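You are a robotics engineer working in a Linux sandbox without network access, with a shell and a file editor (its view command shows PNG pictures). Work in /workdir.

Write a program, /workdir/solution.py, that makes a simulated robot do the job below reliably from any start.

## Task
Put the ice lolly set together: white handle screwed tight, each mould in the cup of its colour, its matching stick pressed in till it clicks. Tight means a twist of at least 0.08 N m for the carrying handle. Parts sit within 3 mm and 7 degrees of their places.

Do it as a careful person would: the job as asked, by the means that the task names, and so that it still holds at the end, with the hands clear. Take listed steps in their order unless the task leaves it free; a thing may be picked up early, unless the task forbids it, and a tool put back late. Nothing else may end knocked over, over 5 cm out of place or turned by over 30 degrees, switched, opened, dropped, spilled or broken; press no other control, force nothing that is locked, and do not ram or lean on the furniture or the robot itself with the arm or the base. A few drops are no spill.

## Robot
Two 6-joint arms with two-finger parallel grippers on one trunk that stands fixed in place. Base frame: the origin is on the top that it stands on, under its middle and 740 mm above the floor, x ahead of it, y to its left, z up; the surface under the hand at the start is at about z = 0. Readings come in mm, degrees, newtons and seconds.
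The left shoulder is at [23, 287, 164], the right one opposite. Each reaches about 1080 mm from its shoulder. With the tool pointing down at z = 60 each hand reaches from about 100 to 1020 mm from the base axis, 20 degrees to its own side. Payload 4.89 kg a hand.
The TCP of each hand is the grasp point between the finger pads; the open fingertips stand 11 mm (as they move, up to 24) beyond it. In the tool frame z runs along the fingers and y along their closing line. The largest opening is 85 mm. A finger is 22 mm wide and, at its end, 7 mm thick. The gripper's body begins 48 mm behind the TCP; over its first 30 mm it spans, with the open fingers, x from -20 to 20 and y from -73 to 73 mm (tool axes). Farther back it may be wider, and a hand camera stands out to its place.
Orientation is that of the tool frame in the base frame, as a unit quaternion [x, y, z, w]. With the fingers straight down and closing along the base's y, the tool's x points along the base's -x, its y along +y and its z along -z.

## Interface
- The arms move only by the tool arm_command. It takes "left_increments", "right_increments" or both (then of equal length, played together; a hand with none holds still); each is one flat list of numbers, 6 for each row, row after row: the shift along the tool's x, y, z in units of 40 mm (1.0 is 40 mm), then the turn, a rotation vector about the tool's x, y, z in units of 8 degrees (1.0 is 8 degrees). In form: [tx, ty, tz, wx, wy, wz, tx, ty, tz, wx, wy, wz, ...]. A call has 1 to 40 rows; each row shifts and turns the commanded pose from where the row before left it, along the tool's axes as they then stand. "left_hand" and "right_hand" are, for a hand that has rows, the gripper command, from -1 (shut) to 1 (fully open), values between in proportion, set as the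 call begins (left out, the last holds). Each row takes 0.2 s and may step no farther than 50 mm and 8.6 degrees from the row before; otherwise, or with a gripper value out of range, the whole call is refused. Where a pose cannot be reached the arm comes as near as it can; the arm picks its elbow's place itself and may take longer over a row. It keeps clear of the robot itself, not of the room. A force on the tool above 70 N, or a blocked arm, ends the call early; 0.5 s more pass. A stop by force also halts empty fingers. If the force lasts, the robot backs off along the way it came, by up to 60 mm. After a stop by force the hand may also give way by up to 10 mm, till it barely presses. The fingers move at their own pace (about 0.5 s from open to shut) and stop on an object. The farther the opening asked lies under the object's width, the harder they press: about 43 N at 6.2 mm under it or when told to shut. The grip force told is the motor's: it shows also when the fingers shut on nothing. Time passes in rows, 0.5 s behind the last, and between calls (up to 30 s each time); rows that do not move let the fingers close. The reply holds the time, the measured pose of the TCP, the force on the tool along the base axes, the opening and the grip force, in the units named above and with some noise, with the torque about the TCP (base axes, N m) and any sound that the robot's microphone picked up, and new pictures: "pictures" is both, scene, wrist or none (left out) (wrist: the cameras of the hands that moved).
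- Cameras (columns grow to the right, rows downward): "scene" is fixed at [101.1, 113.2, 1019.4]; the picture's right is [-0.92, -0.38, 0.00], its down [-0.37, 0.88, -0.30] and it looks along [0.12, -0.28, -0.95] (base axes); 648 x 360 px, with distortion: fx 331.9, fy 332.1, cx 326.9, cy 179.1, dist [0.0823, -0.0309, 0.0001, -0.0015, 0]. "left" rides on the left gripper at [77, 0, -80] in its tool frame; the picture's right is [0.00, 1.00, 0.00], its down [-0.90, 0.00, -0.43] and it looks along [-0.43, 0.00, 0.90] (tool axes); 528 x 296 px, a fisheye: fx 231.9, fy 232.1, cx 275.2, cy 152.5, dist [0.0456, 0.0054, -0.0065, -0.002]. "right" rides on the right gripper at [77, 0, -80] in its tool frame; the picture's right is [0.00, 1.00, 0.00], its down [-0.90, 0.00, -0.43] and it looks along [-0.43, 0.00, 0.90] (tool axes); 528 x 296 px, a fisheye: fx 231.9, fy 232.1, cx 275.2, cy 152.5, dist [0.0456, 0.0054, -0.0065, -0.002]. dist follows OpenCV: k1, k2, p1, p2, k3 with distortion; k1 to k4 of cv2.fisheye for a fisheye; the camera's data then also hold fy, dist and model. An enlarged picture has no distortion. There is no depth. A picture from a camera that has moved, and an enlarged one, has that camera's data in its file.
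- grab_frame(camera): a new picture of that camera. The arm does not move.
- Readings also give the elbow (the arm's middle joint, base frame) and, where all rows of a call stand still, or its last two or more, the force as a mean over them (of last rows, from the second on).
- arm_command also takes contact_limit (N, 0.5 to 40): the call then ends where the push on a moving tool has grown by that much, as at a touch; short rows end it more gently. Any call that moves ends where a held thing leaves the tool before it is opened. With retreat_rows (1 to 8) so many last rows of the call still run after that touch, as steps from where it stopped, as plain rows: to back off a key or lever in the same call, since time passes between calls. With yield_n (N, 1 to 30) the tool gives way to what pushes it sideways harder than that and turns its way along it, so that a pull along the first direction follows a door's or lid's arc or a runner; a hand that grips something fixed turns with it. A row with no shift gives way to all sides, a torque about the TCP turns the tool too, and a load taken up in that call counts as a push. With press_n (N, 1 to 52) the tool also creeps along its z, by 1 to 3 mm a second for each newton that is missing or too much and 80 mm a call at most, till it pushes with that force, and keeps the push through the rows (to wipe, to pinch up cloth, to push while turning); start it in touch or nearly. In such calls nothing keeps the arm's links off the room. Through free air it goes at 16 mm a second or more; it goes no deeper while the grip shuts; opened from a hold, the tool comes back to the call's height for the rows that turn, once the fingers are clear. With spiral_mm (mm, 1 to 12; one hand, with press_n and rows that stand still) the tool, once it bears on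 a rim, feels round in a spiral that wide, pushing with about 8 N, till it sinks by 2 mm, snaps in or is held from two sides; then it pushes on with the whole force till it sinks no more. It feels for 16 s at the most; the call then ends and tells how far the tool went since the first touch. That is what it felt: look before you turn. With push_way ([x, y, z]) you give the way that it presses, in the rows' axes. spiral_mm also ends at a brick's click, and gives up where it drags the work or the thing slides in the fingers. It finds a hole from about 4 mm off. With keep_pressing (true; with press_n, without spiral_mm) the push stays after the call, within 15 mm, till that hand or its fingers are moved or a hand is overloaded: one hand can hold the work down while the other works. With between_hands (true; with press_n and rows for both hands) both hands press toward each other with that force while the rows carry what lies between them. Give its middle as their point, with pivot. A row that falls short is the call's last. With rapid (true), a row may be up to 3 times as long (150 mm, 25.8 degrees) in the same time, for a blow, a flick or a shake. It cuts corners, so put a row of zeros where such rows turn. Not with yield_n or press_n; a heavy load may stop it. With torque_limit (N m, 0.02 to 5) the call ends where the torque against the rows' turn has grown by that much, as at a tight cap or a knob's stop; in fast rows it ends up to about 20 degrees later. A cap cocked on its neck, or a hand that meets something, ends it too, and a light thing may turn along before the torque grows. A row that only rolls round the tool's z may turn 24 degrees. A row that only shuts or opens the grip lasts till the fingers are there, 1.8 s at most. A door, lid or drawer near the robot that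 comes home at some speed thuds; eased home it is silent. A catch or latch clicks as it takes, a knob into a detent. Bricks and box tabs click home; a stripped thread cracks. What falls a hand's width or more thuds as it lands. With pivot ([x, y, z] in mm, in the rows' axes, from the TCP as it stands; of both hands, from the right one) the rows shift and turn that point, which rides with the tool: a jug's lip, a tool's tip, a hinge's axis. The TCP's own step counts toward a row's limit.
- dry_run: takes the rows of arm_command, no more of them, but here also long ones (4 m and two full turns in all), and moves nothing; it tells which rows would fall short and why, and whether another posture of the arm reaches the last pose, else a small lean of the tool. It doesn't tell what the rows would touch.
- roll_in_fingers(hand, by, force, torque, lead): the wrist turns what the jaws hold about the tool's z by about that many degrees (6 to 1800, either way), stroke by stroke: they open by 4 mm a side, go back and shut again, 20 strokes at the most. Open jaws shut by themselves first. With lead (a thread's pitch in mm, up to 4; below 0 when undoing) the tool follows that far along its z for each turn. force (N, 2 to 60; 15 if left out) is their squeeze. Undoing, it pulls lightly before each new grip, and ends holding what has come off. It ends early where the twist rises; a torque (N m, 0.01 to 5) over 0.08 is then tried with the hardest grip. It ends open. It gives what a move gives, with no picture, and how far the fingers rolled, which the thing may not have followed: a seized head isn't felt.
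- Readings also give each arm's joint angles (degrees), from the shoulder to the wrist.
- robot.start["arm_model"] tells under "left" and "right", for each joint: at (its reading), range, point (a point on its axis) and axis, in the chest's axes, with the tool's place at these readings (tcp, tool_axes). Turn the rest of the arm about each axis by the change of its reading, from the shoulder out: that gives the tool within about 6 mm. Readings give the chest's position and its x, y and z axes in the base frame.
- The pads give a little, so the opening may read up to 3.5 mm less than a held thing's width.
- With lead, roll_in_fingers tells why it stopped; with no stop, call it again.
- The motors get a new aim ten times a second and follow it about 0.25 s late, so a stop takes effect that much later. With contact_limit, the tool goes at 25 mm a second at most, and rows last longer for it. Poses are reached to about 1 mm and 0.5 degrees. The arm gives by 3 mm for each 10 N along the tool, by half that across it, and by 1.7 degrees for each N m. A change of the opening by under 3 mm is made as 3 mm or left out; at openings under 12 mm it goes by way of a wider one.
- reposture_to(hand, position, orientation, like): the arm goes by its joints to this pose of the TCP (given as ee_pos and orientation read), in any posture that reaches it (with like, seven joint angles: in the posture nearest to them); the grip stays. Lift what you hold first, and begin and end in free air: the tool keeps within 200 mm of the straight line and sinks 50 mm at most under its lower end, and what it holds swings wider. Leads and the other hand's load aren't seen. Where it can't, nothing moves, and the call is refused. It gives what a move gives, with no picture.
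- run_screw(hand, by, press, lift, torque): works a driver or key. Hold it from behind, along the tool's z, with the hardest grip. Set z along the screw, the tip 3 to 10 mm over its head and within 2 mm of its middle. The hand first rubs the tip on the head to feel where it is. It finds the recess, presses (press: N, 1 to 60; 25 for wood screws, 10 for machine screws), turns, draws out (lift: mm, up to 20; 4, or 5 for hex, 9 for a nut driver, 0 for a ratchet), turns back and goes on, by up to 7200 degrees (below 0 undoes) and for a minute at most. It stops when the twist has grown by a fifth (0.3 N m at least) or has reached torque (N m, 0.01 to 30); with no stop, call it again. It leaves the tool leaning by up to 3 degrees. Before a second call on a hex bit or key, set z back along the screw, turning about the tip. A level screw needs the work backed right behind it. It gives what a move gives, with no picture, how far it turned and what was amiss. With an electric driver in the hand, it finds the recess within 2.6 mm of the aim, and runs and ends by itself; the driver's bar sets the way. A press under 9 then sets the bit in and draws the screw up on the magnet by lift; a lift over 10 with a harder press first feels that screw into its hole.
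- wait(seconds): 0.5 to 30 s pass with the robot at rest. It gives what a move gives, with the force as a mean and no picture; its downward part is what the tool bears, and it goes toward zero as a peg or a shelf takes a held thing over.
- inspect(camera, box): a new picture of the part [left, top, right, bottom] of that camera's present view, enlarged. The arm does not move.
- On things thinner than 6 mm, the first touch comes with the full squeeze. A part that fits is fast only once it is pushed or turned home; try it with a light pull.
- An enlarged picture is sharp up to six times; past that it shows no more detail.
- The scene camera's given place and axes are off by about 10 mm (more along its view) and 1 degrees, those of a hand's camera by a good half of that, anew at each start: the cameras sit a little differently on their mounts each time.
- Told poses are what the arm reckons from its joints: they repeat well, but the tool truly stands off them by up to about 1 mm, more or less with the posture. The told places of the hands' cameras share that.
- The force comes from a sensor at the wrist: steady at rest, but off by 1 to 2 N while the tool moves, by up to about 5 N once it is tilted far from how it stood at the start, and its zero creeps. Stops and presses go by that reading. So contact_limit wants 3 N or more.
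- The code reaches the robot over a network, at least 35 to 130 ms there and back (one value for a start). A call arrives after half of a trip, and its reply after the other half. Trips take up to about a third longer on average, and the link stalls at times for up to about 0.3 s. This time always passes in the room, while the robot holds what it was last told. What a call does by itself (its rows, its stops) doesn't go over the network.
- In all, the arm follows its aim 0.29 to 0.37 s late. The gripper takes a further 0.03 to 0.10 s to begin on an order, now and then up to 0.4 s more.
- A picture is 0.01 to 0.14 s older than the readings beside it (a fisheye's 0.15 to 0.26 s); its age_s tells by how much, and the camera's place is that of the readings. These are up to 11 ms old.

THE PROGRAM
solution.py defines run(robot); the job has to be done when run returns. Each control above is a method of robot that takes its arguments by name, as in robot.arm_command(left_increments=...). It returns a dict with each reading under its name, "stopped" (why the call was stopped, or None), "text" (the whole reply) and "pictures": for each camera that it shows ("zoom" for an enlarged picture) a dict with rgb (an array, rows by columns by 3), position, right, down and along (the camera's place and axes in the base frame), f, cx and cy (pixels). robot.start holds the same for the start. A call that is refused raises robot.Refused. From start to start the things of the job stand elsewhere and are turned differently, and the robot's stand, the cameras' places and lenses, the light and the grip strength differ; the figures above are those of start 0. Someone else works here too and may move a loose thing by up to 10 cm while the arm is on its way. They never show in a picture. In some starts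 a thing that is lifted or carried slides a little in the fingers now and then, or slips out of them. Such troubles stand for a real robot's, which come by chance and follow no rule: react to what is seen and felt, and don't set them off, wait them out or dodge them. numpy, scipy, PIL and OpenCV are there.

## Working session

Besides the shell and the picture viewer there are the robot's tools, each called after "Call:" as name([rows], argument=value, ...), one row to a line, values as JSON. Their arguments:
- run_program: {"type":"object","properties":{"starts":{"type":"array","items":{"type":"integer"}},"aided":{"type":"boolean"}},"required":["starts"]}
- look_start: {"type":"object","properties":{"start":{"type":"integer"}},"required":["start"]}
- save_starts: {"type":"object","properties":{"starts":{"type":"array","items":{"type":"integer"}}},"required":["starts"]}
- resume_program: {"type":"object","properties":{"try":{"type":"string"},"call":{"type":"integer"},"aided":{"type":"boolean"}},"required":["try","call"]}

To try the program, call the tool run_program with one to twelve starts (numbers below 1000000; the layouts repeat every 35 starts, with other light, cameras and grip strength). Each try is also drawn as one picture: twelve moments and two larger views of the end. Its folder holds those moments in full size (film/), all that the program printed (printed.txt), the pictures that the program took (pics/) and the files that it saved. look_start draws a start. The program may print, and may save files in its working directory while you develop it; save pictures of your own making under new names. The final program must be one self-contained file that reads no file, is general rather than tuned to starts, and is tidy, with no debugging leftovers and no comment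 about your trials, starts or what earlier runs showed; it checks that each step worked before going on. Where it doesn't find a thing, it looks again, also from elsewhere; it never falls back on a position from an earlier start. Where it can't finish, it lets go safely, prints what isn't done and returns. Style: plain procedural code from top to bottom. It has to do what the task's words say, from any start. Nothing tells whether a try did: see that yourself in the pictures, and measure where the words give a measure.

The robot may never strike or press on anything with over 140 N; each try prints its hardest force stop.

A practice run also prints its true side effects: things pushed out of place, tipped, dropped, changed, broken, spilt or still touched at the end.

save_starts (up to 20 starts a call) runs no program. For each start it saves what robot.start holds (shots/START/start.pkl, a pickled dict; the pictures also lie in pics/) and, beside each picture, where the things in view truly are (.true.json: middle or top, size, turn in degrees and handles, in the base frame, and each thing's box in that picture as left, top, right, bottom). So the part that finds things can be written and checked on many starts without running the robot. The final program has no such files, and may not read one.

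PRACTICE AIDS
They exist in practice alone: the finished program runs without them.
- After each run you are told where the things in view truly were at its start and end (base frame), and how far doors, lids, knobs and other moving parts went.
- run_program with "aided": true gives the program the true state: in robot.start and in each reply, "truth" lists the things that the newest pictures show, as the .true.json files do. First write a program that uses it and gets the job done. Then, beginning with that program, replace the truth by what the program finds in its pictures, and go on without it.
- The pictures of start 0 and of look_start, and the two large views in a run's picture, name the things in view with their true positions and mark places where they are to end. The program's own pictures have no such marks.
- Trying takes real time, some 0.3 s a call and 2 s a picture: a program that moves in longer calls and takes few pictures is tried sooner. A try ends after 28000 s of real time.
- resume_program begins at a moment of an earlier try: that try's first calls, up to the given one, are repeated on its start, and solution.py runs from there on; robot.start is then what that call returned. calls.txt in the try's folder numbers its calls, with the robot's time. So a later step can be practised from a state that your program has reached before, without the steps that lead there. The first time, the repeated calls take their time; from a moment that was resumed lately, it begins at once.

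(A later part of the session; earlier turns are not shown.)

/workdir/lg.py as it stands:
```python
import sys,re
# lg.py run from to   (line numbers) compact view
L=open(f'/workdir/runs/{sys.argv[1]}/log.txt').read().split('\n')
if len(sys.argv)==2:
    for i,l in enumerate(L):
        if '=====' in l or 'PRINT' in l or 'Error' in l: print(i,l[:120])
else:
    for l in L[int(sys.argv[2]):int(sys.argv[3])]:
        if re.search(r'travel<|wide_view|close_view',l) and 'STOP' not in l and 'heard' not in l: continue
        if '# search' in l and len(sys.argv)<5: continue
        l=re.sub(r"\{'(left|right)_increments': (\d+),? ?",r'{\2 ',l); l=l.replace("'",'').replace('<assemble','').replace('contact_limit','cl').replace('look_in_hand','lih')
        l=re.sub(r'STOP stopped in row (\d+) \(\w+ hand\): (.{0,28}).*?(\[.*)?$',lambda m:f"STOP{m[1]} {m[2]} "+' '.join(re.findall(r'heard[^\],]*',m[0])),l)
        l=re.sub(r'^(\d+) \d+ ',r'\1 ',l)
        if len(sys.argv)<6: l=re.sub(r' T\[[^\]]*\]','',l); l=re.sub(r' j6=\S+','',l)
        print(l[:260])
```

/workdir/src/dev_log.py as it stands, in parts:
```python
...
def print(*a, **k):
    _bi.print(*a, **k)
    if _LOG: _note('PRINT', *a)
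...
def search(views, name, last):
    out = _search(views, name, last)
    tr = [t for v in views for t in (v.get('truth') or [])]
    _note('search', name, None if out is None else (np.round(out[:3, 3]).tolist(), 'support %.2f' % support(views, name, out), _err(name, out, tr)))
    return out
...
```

View /workdir/v/a.png

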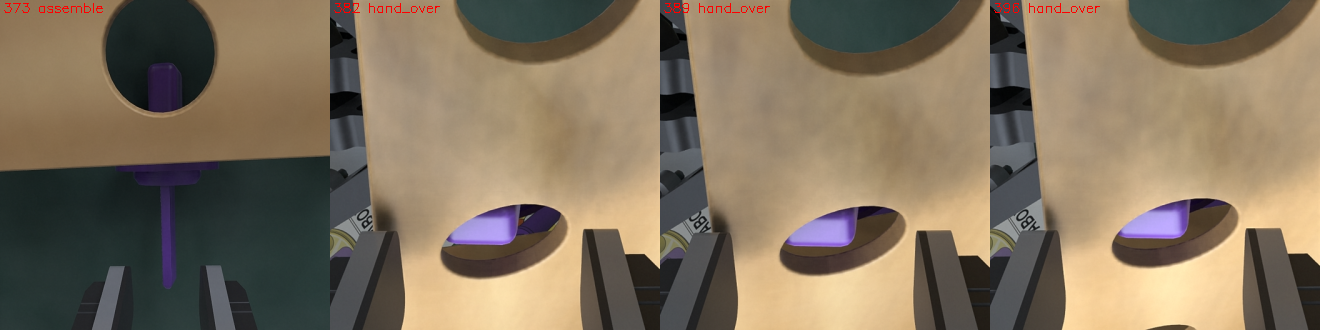

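```bash
cd /workdir; for s in 140 141 142 146 147 152 155 156 159 160 162; do echo -n "$s: "; python3 - $s <<'E'
import sys,re
L=open(f'/workdir/runs/018_start{sys.argv[1]}/log.txt').read().split('\n'); o=[]
for l in L:
    if 'screw_tight' in l and ('press_n' in l or ('wait' in l and 0)):
        T=re.search(r'T\[(.*?)\]',l)[1].split(',')[2]; j=re.search(r'j6=(\S+)',l)[1]; w=re.search(r' w(\S+)',l)[1]; z=re.search(r'[lr]:\[(.*?)\]',l)[1].split(',')[2]
        o.append(f"{'S' if 'torque_limit' in l else ''}{'!' if 'STOP' in l else ''}{float(j):.0f}:{T.strip()}"+('' if 'torque_limit' in l else f"/{w}"))
    if 'screw_tight' in l and 'wait' in l: o.append('r'+re.findall(r'T\[(.*?)\]',l)[0 if "'left_inc" in prev else 1].split(',')[2].strip())
    prev=l
print(' '.join(o[-9:]), re.search(r' g(\S+)',[l for l in L if 'press_n' in l][0])[1])
E
done
```

```text
140: S-165:0.0 r0.0 S-165:0.02 r-0.01 S!-145:-0.09 r-0.01 163:0.09/29.6 156:0.12/29.6 150:0.41/30.0 29.3
141: S165:0.02 r0.0 S165:0.01 r-0.01 S!142:-0.07 r-0.01 -163:0.11/29.6 -156:0.13/29.6 -150:0.33/29.6 44.0
142: r-0.01 S165:0.0 r-0.01 S165:0.02 r-0.01 S!129:-0.1 r0.0 -163:0.12/28.9 -157:0.3/28.9 30.9
146: r-0.01 S165:0.0 r-0.01 S165:0.01 r0.0 S!130:-0.08 r-0.02 -163:0.12/30.0 -157:0.3/30.0 24.8
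147: S165:-0.02 r0.0 S165:0.03 r0.0 S!144:-0.08 r0.0 -163:0.13/29.6 -156:0.13/29.6 -150:0.38/29.6 26.8
152: S-165:0.03 r0.0 S-165:0.02 r0.0 S!-127:-0.11 r0.0 163:0.13/29.5 156:0.15/29.5 149:0.4/30.0 33.1
155: S-165:0.04 r0.02 S-165:0.03 r0.02 S!-144:-0.12 r0.03 163:0.18/29.5 156:0.2/29.2 150:0.47/29.2 24.2
156: r0.0 S165:0.03 r0.01 S165:0.05 r0.01 S!130:-0.11 r0.0 -163:0.1/30.0 -157:0.42/30.0 40.4
159: S165:0.0 r-0.02 S165:0.01 r0.0 S!130:-0.12 r-0.03 -163:0.05/29.0 -156:0.16/29.0 -150:0.66/29.7 28.7
160: r0.03 S-164:0.04 r0.02 S!-136:0.0 r0.01 163:0.08/28.9 156:0.15/28.9 149:0.15/28.9 143:0.78/29.2 39.3
162: S-165:-0.01 r-0.01 S-165:0.02 r-0.01 S!-129:-0.11 r0.0 163:0.1/29.6 156:0.11/29.6 150:0.27/29.6 22.1
```

```bash
cd /workdir; python3 lg.py 018_start153 | head -13; python3 lg.py 018_start153 43 135 s | grep -v "search [yogpb]\|in_reach\|recover" | cut -c1-200
```

```text
43    # =========== assemble white handle
54    # PRINT white handle: the white handle is not where it was
90    # =========== assemble white handle
103    # PRINT white handle: the left hand missed the white handle
139    # =========== assemble white handle
152    # PRINT white handle: the left hand missed the white handle
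188    # =========== assemble white handle
201    # PRINT white handle: the left hand missed the white handle
237    # =========== assemble white handle
250    # PRINT white handle: the left hand missed the white handle
286    # =========== assemble white handle
290    # PRINT white handle: no way to take hold of the white handle
325    # =========== assemble yellow mould
   # =========== assemble white handle
35 89.1 set_opening<pick_up  {3 left_hand: -0.13} l:[380.1, 338.5, 340.8] F[0.2, -0.5, -0.3] w37.2 g0.1  
37 96.7 slide<pick_up  {5 } l:[192.1, 297.3, 64.5] F[0.0, 0.3, 0.2] w37.2 g0.0  
   # fit pick_up white handle moved [5.9, -8.2, -0.0] [15.8, -0.7, 0.2] support 0.15 err [58.7, -0.9, 1.0] tilt 90.9/90.0
   # PRINT white handle: the white handle is not where it was
   # fit survey stand moved [-0.0, -0.1, 0.0] [-0.0, 0.0, 0.2] support 0.80 err [0.6, 0.0] yaw -0.3
   # fit survey stand moved [-1.4, -1.0, 0.0] [-0.0, 0.0, 1.7] support 0.80 err [0.6, 0.0] yaw -0.3
   # fit find_furniture holder moved [0.3, -1.5, -0.0] [-0.0, -0.0, -0.3] support 0.88 err [-0.7, 0.5, -0.0] tilt 0.0/0.0
   # search white handle ([104.0, 290.0, 16.0], support 0.80, err [2.5, -0.0, 1.0] tilt 91.0/90.0)
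   # =========== assemble white handle
60 159.1 set_opening<pick_up  {3 left_hand: 0.2} l:[381.3, 340.3, 337.8] F[0.1, -1.0, 0.1] w51.2 g0.0  
62 166.4 slide<pick_up  {5 } l:[174.0, 279.8, 63.8] F[0.3, 0.3, 0.0] w51.2 g0.0  
   # fit pick_up white handle moved [1.8, -0.9, -0.2] [0.1, -0.0, 0.0] support 0.76 err [4.3, -0.9, 0.8] tilt 90.9/90.0
64 167.6 slide<pick_up  {1 } l:[176.6, 279.1, 64.1] F[0.3, 0.3, -0.3] w51.2 g0.1  
65 170.4 slide<pick_up  {10 cl: 4} l:[157.9, 282.0, 27.8] F[0.2, -0.1, 0.0] w51.2 g0.0  
66 172.0 set_opening<grip<pick_up  {3 left_hand: -1.0} l:[158.3, 281.8, 28.8] F[-0.3, 0.5, 3.6] w33.2 g41.1  
67 173.6 set_opening<pick_up  {3 left_hand: 0.2} l:[158.2, 281.5, 27.9] F[-0.1, 0.1, -0.3] w51.2 g0.0  
68 175.0 slide<back_off<pick_up  {3 } l:[176.2, 278.8, 63.8] F[-0.3, 0.3, -0.4] w51.2 g0.1  
   # PRINT white handle: the left hand missed the white handle
   # fit survey stand moved [0.1, 0.1, -0.0] [-0.0, -0.0, -0.0] support 0.81 err [0.7, 0.1] yaw -0.3
   # fit survey stand moved [-1.3, -0.9, -0.0] [-0.0, -0.0, 1.7] support 0.81 err [0.7, 0.1] yaw -0.3
   # fit find_furniture holder moved [0.3, -1.6, -0.0] [-0.0, -0.0, -0.4] support 0.89 err [-0.7, 0.4, -0.0] tilt 0.0/0.0
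   # search white handle ([104.0, 291.0, 16.0], support 0.81, err [2.3, 0.2, 1.0] tilt 91.0/90.0)
```

```bash
cd /workdir; ls; wc -l src/*.py
```

```text
base.py
build.sh
data.py
dry.pkl
dv.py
edges.json
lg.py
lib0.py
mont.py
pics
plot_layouts.py
runs
shots
sm.py
solution.py
src
src_old1
start0
t1.py
t10.py
t11.py
t12.out
t12.py
t13.py
t14.py
t15.py
t16.py
t17.py
t18.py
t19.py
t2.py
t20.py
t21.py
t22.py
t3.py
t4.py
t5.py
t6.py
t7.py
t8.py
t9.py
v
vw.py
  431 src/a_motion.py
   81 src/b_camera.py
  132 src/b_find.py
  148 src/b_fit.py
  161 src/c_grasp.py
   96 src/c_survey.py
  371 src/d_handle.py
   88 src/dev_log.py
   23 src/dev_truth.py
   61 src/exp1.py
   22 src/exp2.py
   25 src/exp3.py
   22 src/exp4.py
   48 src/exp5.py
 1709 total
```

```bash
cd /workdir; cat src/a_motion.py
```

```text
"""Puts the ice lolly set together: the handle first, then the moulds, then the sticks.

Everything is found with the hand cameras, by fitting the outlines of simple solids to
colour masks.  A part that lies on the table is picked up by one hand and passed to the
other, which takes it by its top end and sets it in from above.

Lengths are in mm, angles in degrees, poses are 4 x 4 matrices in the base frame.  A part's
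own z axis points up when it is in its place, and its origin is its middle.
"""
from functools import lru_cache

import cv2
import numpy as np
from scipy import ndimage
from scipy.sparse.csgraph import dijkstra
from scipy.spatial.transform import Rotation

HANDS = ("left", "right")
OTHER = {"left": "right", "right": "left"}
SIDE = {"left": 1.0, "right": -1.0}
COLOURS = ("yellow", "green", "orange", "pink", "blue", "purple")   # in the order of the cups round the stand
PARTS = ["white handle"] + [f"{colour} {part}" for part in ("mould", "stick") for colour in COLOURS]
UP = np.array([0.0, 0.0, 1.0])

# Solids, as slices (z0, z1, radius at z0, radius at z1, half size x, half size y, x, y):
# a rectangle with a round border, so a box, a cylinder or a cone.
SHAPES = {
    "mould": [(-41, 41, 15, 18.2, 0, 0, 0, 0)],
    "stick": [(-46, -1, 0.4, 0.4, 4.8, 1.6, 0, 0), (-1, 5, 12.5, 15.5, 0, 0, 0, 0),
              (5, 9, 21.8, 21.8, 0, 0, 0, 0), (9, 45.5, 2.3, 2.3, 6.5, 3.5, 0, 0)],
    "handle": [(-60, -56, 17, 17, 0, 0, 0, 0), (-56, -42, 17, 7, 0, 0, 0, 0), (-42, 29.5, 7, 7, 0, 0, 0, 0),
               (29.5, 37, 9.7, 14.8, 0, 0, 0, 0), (37, 53, 14.8, 14.8, 0, 0, 0, 0), (53, 60, 14.8, 9.6, 0, 0, 0, 0)],
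    "stand": [(3, 7.5, 88, 88, 0, 0, 0, 0), (0, 27, 80, 80, 0, 0, 0, 0), (26, 38, 4, 4, 0, 0, 0, 0)],
    "holder": [(56, 61.5, 0, 0, 66, 104, 0, 0), (0, 56, 0, 0, 66, 3, 0, 101), (0, 56, 0, 0, 66, 3, 0, -101)],
    "leaflet": [(0, 328, 0, 0, 4, 210, 4, 0)],
    "room": [(0, 100, 48, 48, 0, 0, 0, 0), (100, 1000, 32, 32, 0, 0, -15, 0),       # the robot's camera post
             (0, 270, 0, 0, 150, 300, 610, 660), (0, 150, 0, 0, 250, 300, 450, 730)],  # the next work place
    "walls": [(0, 1500, 0, 0, 100, 1500, 100, 0), (0, 1500, 0, 0, 1500, 100, 0, -100)],
}

CUP = (7.5, 26, 19.4, 19.7)
CUP_CIRCLE = 60
SEAT_HEIGHT = {"handle": 86, "mould": 49, "stick": 85}   # of a part's middle, when it is in its place
RING = np.array([(np.cos(t), np.sin(t)) for t in np.radians(np.arange(4.5, 360, 9))])
DICE = np.random.default_rng(0)

now = {}      # the latest readings
cameras = {}  # each hand camera's lens, its told and its true place on the hand, and its colour gains
arms = {}     # each arm's joint axes, limits and collision spheres
things = {}   # name -> pose of all that stands or lies in the room
held = {}     # hand -> (name, the part's pose in the tool frame)
done = set()  # the parts that are in their places
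clicked = set()   # the parts that were heard to click
setbacks = dict.fromkeys(PARTS + ["survey"], 0)   # how often each went wrong
PATIENCE = 6      # so many setbacks, and it is given up


class Failed(Exception):
    """A step did not work."""


# ---------------------------------------------------------------- geometry

def unit(v):
    return v / np.linalg.norm(v, axis=-1, keepdims=True)


def shift(x=0.0, y=0.0, z=0.0):
    pose = np.eye(4)
    pose[:3, 3] = x, y, z
    return pose


def turn(x=0.0, y=0.0, z=0.0):
    pose = np.eye(4)
    pose[:3, :3] = cv2.Rodrigues(np.radians([x, y, z]))[0]
    return pose


def frame(origin, z_axis, x_hint):
    """The pose at origin with that z axis, and with its x axis as near to x_hint as can be."""
    z = unit(np.array(z_axis, float))
    y = unit(np.cross(z, x_hint))
    pose = np.eye(4)
    pose[:3] = np.column_stack([np.cross(y, z), y, z, origin])
    return pose


def apply(pose, points):
    return points @ np.swapaxes(pose[..., :3, :3], -1, -2) + pose[..., None, :3, 3]


def inv(pose):
    return np.linalg.inv(pose)


def angle(a, b):
    return np.degrees(np.arccos(np.clip(np.dot(unit(a), unit(b)), -1, 1)))


def step_between(a, b):
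    """Shift and rotation vector that lead from pose a to pose b, in the axes of a."""
    relative = inv(a) @ b
    return relative[:3, 3], Rotation.from_matrix(relative[:3, :3]).as_rotvec(degrees=True)


def alike(a, b, distance, degrees):
    move, spin = step_between(a, b)
    return np.linalg.norm(move) < distance and np.linalg.norm(spin) < degrees


def line(a, b, step=30.0, turn_step=7.0):
    """Evenly spaced poses from a (left out) to b."""
    move, spin = step_between(a, b)
    count = int(max(1, np.ceil(np.linalg.norm(move) / step), np.ceil(np.linalg.norm(spin) / turn_step)))
    return [a @ shift(*move * i / count) @ turn(*spin * i / count) for i in range(1, count + 1)]


def kind(name):
    return name.split()[-1]


def in_hands():
    return [name for name, _ in held.values()]


# ---------------------------------------------------------------- the arms' model

def load_arms(start):
    chest = np.eye(4)
    chest[:3] = np.column_stack([*start["chest axes"], start["chest position"]])
    moving = [0, 1, 3, 4, 5, 6]
    for hand in HANDS:
        model = start["arm_model"][hand]
        points = apply(chest, np.array(model["point"], float)[moving])
        axes = unit(np.array(model["axis"], float)[moving] @ chest[:3, :3].T)
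        base, shoulder, elbow, wrist1, wrist2, flange = points
        out = unit(shoulder - base)
        tool = chest @ frame(model["tcp"], model["tool_axes"][2], model["tool_axes"][0])
        wrist3 = flange - 100 * tool[:3, 2]
        upper = elbow + out * np.dot(shoulder - elbow, out)
        links = [(0, base - 130 * UP, base + 10 * UP, 66), (1, base, shoulder + 20 * out, 64),
                 (2, shoulder, upper, 50), (2, upper + 12 * out, elbow, 62), (3, elbow, wrist1, 44),
                 (3, wrist1 - 15 * out, wrist2, 46), (4, wrist2, wrist3, 46),
                 (5, wrist2 + 0.8 * (wrist2 - wrist3) * 0.3, wrist2, 46), (5, wrist3 - 20 * tool[:3, 2], flange, 44)]
        spheres = [(link, *(a + (b - a) * t), radius) for link, a, b, radius in links
                   for t in np.linspace(0, 1, int(np.linalg.norm(b - a) / 45) + 2)]
        arms[hand] = {"points": points, "axes": axes, "at": np.array(model["at"], float)[moving], "tool": tool,
                      "range": np.array(model["range"], float)[moving], "spheres": np.array(spheres),
                      "roll sense": np.sign(np.dot(axes[5], tool[:3, 2]))}


def link_poses(hand, q):
    """How each link has moved from the model's posture, for joint angles q (..., 6)."""
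    arm = arms[hand]
    pose = np.broadcast_to(np.eye(4), q.shape[:-1] + (4, 4))
    poses = [pose]
    for i in range(6):
        spin = np.radians(q[..., i] - arm["at"][i])[..., None, None]
        cross = np.cross(np.eye(3), arm["axes"][i])
        joint = np.zeros(pose.shape)
        joint[..., :3, :3] = np.eye(3) + np.sin(spin) * cross + (1 - np.cos(spin)) * (cross @ cross)
        joint[..., :3, 3] = arm["points"][i] - joint[..., :3, :3] @ arm["points"][i]
        joint[..., 3, 3] = 1
        pose = pose @ joint
        poses.append(pose)
    return np.stack(poses, axis=-3)


def tool_at(hand, q):
    return link_poses(hand, q)[..., 6, :, :] @ arms[hand]["tool"]


def solve(hand, goals, seed=None):
    """Joint angles (elbow up) for tool poses (n, 4, 4), and which of them are well within the limits."""
    arm = arms[hand]
    goals = np.asarray(goals)
    if seed is None:
        reach = goals[:, :3, 3] - 242 * goals[:, :3, 2] - arm["points"][0]
        bearing = -SIDE[hand] * np.arctan2(reach[:, 1], reach[:, 0])
        offset = np.arcsin(133 / np.maximum(np.hypot(reach[:, 0], reach[:, 1]), 140))
        q = np.tile([0.0, 5.0, 95.0, 100.0, 90.0, 0.0], (len(goals), 1))
        q[:, 0] = np.degrees(bearing - offset)
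        start = tool_at(hand, q)
        roll = np.arctan2(np.sum(goals[:, :3, 0] * start[:, :3, 1], -1), np.sum(goals[:, :3, 0] * start[:, :3, 0], -1))
        q[:, 5] = np.degrees(roll) * arm["roll sense"]
    else:
        q = np.array(np.broadcast_to(seed, (len(goals), 6)))
    for _ in range(30):
        links = link_poses(hand, q)
        tool = links[:, 6] @ arm["tool"]
        spin = Rotation.from_matrix(goals[:, :3, :3] @ np.swapaxes(tool[:, :3, :3], 1, 2)).as_rotvec()
        error = np.hstack([goals[:, :3, 3] - tool[:, :3, 3], 300 * spin])
        if np.abs(error).max() < 0.02:
            break
        axes = np.einsum("njab,jb->nja", links[:, :6, :3, :3], arm["axes"])
        points = np.einsum("njab,jb->nja", links[:, :6, :3, :3], arm["points"]) + links[:, :6, :3, 3]
        jacobian = np.concatenate([np.cross(axes, tool[:, None, :3, 3] - points), 300 * axes], axis=2)
        change = np.linalg.solve(jacobian @ np.swapaxes(jacobian, 1, 2) + 25 * np.eye(6), jacobian @ error[..., None])
        change = np.degrees(change[..., 0])
        q = q + change / np.maximum(1, np.abs(change).max(axis=1, keepdims=True) / 15)
    if seed is None:
        q[:, 5] = (q[:, 5] + 180) % 360 - 180
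    inside = np.all((q > arm["range"][:, 0] + 2) & (q < arm["range"][:, 1] - 2), axis=1)
    return q, inside & (np.abs(error).max(axis=1) < 0.5) & (q[:, 2] > 18) & (np.abs(q[:, 4] - 90) < 70)


def tool_pose(hand):
    pose = shift(*now[hand + "_ee_pos"])
    pose[:3, :3] = Rotation.from_quat(now[hand + "_orientation"]).as_matrix()
    return pose


def joints(hand):
    return solve(hand, [tool_pose(hand)], np.delete(now[hand + "_joint angles"], 2))[0][0]


def wrist_roll(hand):
    """The last joint's angle, counted in the sense that screws in."""
    return arms[hand]["roll sense"] * now[hand + "_joint angles"][6]


# ---------------------------------------------------------------- clearance

def tip_depth(width):
    """How far the fingertips stand beyond the TCP at that opening."""
    return np.sqrt(57 ** 2 - (width / 2 - 7.7) ** 2) - 33


@lru_cache(maxsize=None)
def hand_spheres(width):
    """Spheres (x, y, z, radius) in the tool frame that fill the gripper and its camera."""
    tip, half = tip_depth(width), width / 2
    spheres = [(80, 0, -98, 23), (52, 0, -115, 12), (-43, 0, -103, 27), (0, 0, -125, 40), (0, 0, -160, 40)]
    for side in (1, -1):
        spheres += [(x, side * (half + 3.5), tip - 3.5, 3.7) for x in (-7.7, 0, 7.7)]
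        spheres += [(0, side * 12, -68, 23), (0, side * 22, -90, 23)]
        knuckle, heel = np.array([half + 24, tip - 51]), np.array([58, -57 - 0.33 * width])
        for x in (-1, 1):
            spheres += [(5 * x, side * (half + 6.5), tip - back, 6.8) for back in (11, 21, 31)]
            spheres += [(7 * x, side * (half + 9), tip - 45, 10)]
            spheres += [(6 * x, side * y, z, 10.5) for y, z in np.linspace(knuckle, heel, 4)]
    return np.array(spheres, float)


def part_spheres(name):
    spheres = []
    for z0, z1, r0, r1, a, b, _, _ in SHAPES[kind(name)]:
        radius = max(r0, r1) + max(a, b)
        if z1 - z0 < radius:
            around = np.radians(np.arange(0, 360, 30))
            spheres += [((radius - 4) * np.cos(t), (radius - 4) * np.sin(t), (z0 + z1) / 2, 4.5) for t in around]
        else:
            spheres += [(0, 0, z, radius) for z in np.linspace(z0 + radius / 2, z1 - radius / 2, 5)]
    return np.array(spheres, float)


def distance_to(name, pose, points):
    """Signed distance of points from a thing's solid."""
    local = apply(inv(pose), points)
    nearest = np.full(points.shape[:-1], np.inf)
    for z0, z1, r0, r1, a, b, x, y in SHAPES[kind(name)]:
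        dx, dy = np.abs(local[..., 0] - x) - a, np.abs(local[..., 1] - y) - b
        radius = np.interp(local[..., 2], [z0, z1], [r0, r1])
        across = np.hypot(np.maximum(dx, 0), np.maximum(dy, 0)) + np.minimum(np.maximum(dx, dy), 0) - radius
        along = np.maximum(z0 - local[..., 2], local[..., 2] - z1)
        outside = np.hypot(np.maximum(across, 0), np.maximum(along, 0))
        nearest = np.minimum(nearest, outside + np.minimum(np.maximum(across, along), 0))
    return nearest


def robot_spheres(hand, q, width, load=None):
    """Centres (n, m, 3), radii and link numbers of an arm's spheres; the hand is link 6, its load link 7."""
    arm = arms[hand]
    links = link_poses(hand, q)
    tool = links[:, 6] @ arm["tool"]
    numbers = arm["spheres"][:, 0].astype(int)
    centres = apply(links[:, numbers], arm["spheres"][:, None, 1:4])[:, :, 0]
    groups = [(centres, arm["spheres"][:, 4], numbers)]
    gripper = np.array([hand_spheres(round(opening)) for opening in np.atleast_1d(width)])
    groups.append((apply(tool, gripper[..., :3]), gripper[0, :, 3], np.full(gripper.shape[1], 6)))
    if load:
        part = part_spheres(load[0])
        groups.append((apply(tool @ load[1], part[:, :3]), part[:, 3], np.full(len(part), 7)))
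    return tuple(np.concatenate(column, axis=-2 if i == 0 else 0) for i, column in enumerate(zip(*groups)))


def gap_between(centres, radii, other_centres, other_radii):
    square = (np.sum(centres ** 2, -1)[..., None] + np.sum(other_centres ** 2, -1)[..., None, :]
              - 2 * centres @ np.swapaxes(other_centres, -1, -2))
    return (np.sqrt(np.maximum(square, 0)) - radii[:, None] - other_radii).min(axis=(-1, -2))


def gaps_to_all(hand, q, width, load=None, ignore=(), other_q=None):
    """The gaps, for each posture (n, 6), to the table (the first column is that of the fingers and the load), to each
    thing and to the robot, with the other arm where it is or at other_q.  Gaps to the walls count threefold, and
    those to the robot are less the margin that it keeps to itself."""
    centres, radii, link = robot_spheres(hand, q, width, load)
    points, sizes = centres[:, link >= 2], radii[link >= 2]
    heights, tips = centres[..., 2] - radii, (link == 7) | (radii < 7)
    gaps = [heights[:, tips].min(axis=1), heights[:, ~tips & (link >= 2)].min(axis=1)]
    gaps += [(distance_to(name, pose, points) - sizes).min(axis=1) * (3 if name == "walls" else 1)
             for name, pose in things.items() if name not in ignore]
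    gaps += [gap_between(centres[:, outer], radii[outer], centres[:, inner], radii[inner]) - 14
             for outer, inner in ((link >= 5, link <= 2), (link >= 6, link == 3))]
    other = OTHER[hand]
    other_q = joints(other) if other_q is None else other_q
    theirs, their_radii, _ = robot_spheres(other, other_q[None], now[other + "_width"], held.get(other))
    return np.column_stack(gaps + [gap_between(points, sizes, theirs[0], their_radii) - 10])


def clearance(hand, q, width, load=None, ignore=(), other_q=None):
    """The least gap for each posture; the fingers and the load may come close to the table."""
    gaps = gaps_to_all(hand, q, width, load, ignore, other_q)
    return np.minimum(6 * gaps[:, 0], gaps[:, 1:].min(axis=1))


# ---------------------------------------------------------------- moving

def increments(hand, poses):
    """The rows that lead the tool through the poses, as one flat list."""
    steps = [step_between(a, b) for a, b in zip([tool_pose(hand), *poses], poses)]
    return [float(value) for move, spin in steps for value in (*move / 40, *spin / 8)]


def in_reach(robot, hand, poses):
    """Whether the robot would let the tool go through the poses."""
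    return "fall short" not in robot.dry_run(**{hand + "_increments": increments(hand, poses)})["text"]


def follow(robot, hand, poses, rest=1, **options):
    """Leads the tool through the poses, a row each, and lets it settle.  Returns why it stopped, or None."""
    rows = increments(hand, poses) + [0.0] * 6 * rest
    for first in range(0, len(rows), 240):
        now.update(robot.arm_command(**{hand + "_increments": rows[first:first + 240]}, **options))
        if "heard: snap" in now["text"] and hand in held:
            clicked.add(held[hand][0])
        if now["stopped"]:
            break
    return now["stopped"]


def slide(robot, hand, goal, step=25.0, **options):
    """Moves the tool in a straight line."""
    return follow(robot, hand, line(tool_pose(hand), goal, step), **options)


def set_opening(robot, hand, width):
    follow(robot, hand, [], rest=3, **{hand + "_hand": float(np.clip(width / 42.5 - 1, -1, 1))})
    return now[hand + "_width"]


def between(hand, a, b, step):
    """Postures from a (left out) to b, so close that the tool steps by at most that much, and by 7 degrees."""
    fine = a + (b - a) * np.linspace(0, 1, 61)[:, None]
    tool = tool_at(hand, fine)
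    moves = np.linalg.norm(np.diff(tool[:, :3, 3], axis=0), axis=1) / step
    cosines = (np.einsum("nab,nab->n", tool[1:, :3, :3], tool[:-1, :3, :3]) - 1) / 2
    spins = np.degrees(np.arccos(np.clip(cosines, -1, 1))) / 7
    length = np.r_[0, np.cumsum(np.maximum(moves, spins) + 1e-9)]
    marks = np.linspace(0, length[-1], int(length[-1]) + 2)[1:]
    return a + (b - a) * np.interp(marks, length, np.linspace(0, 1, 61))[:, None]


def raised(hand, q):
    """Ways to raise the tool from a posture: straight up, aslant, or by stretching the elbow."""
    moves = [shift(z=rise) for rise in (50, 110, 200)] + [shift(*80 * way, rise) for way in RING[::10] for rise in (25, 110)]
    higher, good = solve(hand, np.array(moves) @ tool_at(hand, q), q)
    return [*higher[good], *(q - bend * np.array([0, 0, 1, 1, 0, 0]) for bend in (10, 20, 35) if q[2] - bend > 20)]


def plan_route(hand, goal):
    """Postures to pass on a short and clear way to the goal posture; none if there is no such way."""
    start, width, load = joints(hand), now[hand + "_width"], held.get(hand)

    def room(q):
        """The gaps, with a wish to pass over things that may have been moved unseen."""
        gaps = gaps_to_all(hand, q, width, load)
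        gaps[:, 0] = np.minimum(gaps[:, 0], np.maximum(gaps[:, 0] - 70, 10))
        return gaps

    ends = [(room(q[None]), tool_at(hand, q)[:3, 3]) for q in (start, goal)]

    def risk(q):
        """How far each posture's least gap is under 25, but for what the route's ends make unavoidable."""
        gaps, way = room(q), tool_at(hand, q)[:, :3, 3]
        unavoidable = np.min([gap - 2 + np.linalg.norm(way - end, axis=1)[:, None] / 10 for gap, end in ends], axis=0)
        least = np.where(gaps < unavoidable, gaps, 25).min(axis=1, initial=25)
        return np.where(least < -1, np.inf, 25 - np.minimum(least, 4 * least - 24))

    vias = start + (goal - start) * DICE.uniform(0.1, 0.9, (150, 1))
    vias = vias + DICE.normal([0, -5, -15, -15, 0, 0], [20, 15, 15, 15, 15, 20], vias.shape)
    vias = vias[(np.abs(vias[:, [2, 4]] - 90) < 65).all(axis=1) & (np.abs(vias[:, 5]) < 170)]
    stops = np.vstack([*raised(hand, start), *raised(hand, goal), vias])
    stops = np.vstack([start, goal, stops[np.isfinite(risk(stops))][:80]])
    lengths = np.linalg.norm((stops[:, None] - stops) * [1, 1, 1, 0.5, 0.5, 0.3], axis=2) / 8 + 0.5
    cost = lengths + np.maximum.outer(*[risk(stops)] * 2) / 2
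    tried = np.zeros(cost.shape, bool)

    def cheapest(costs):
        before, route = dijkstra(costs, indices=1, return_predecessors=True)[1], [0]
        while before[route[-1]] >= 0:
            route.append(before[route[-1]])
        return route if len(route) > 1 else []

    for attempt in range(600):
        route = cheapest(cost)
        untried = [leg for leg in zip(route, route[1:]) if not tried[leg]]
        if not untried or (attempt > 60 and cheapest(np.where(tried, cost, np.inf))):
            break
        for a, b in untried:
            tried[a, b] = tried[b, a] = True
            cost[a, b] = cost[b, a] = lengths[a, b] + risk(between(hand, stops[a], stops[b], 15.0)).max()
    return stops[cheapest(np.where(tried, cost, np.inf))]


def find_way(hand, goal):
    """The tool's poses, a row apart, on a way to the goal that is clear of everything known; none if there is no way."""
    q, good = solve(hand, [goal])
    route = plan_route(hand, q[0]) if good[0] else []
    step = 35.0 if hand in held else 45.0
    return [pose for a, b in zip(route, route[1:]) for pose in tool_at(hand, between(hand, a, b, step))]


def travel(robot, hand, goal, rest=1):
    way = find_way(hand, goal)
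    if not way:
        raise Failed(f"no clear way for the {hand} hand")
    stopped = follow(robot, hand, way, rest)
    if stopped or not alike(tool_pose(hand), goal, 5, 3):
        raise Failed(f"the {hand} hand did not arrive ({stopped})")
```

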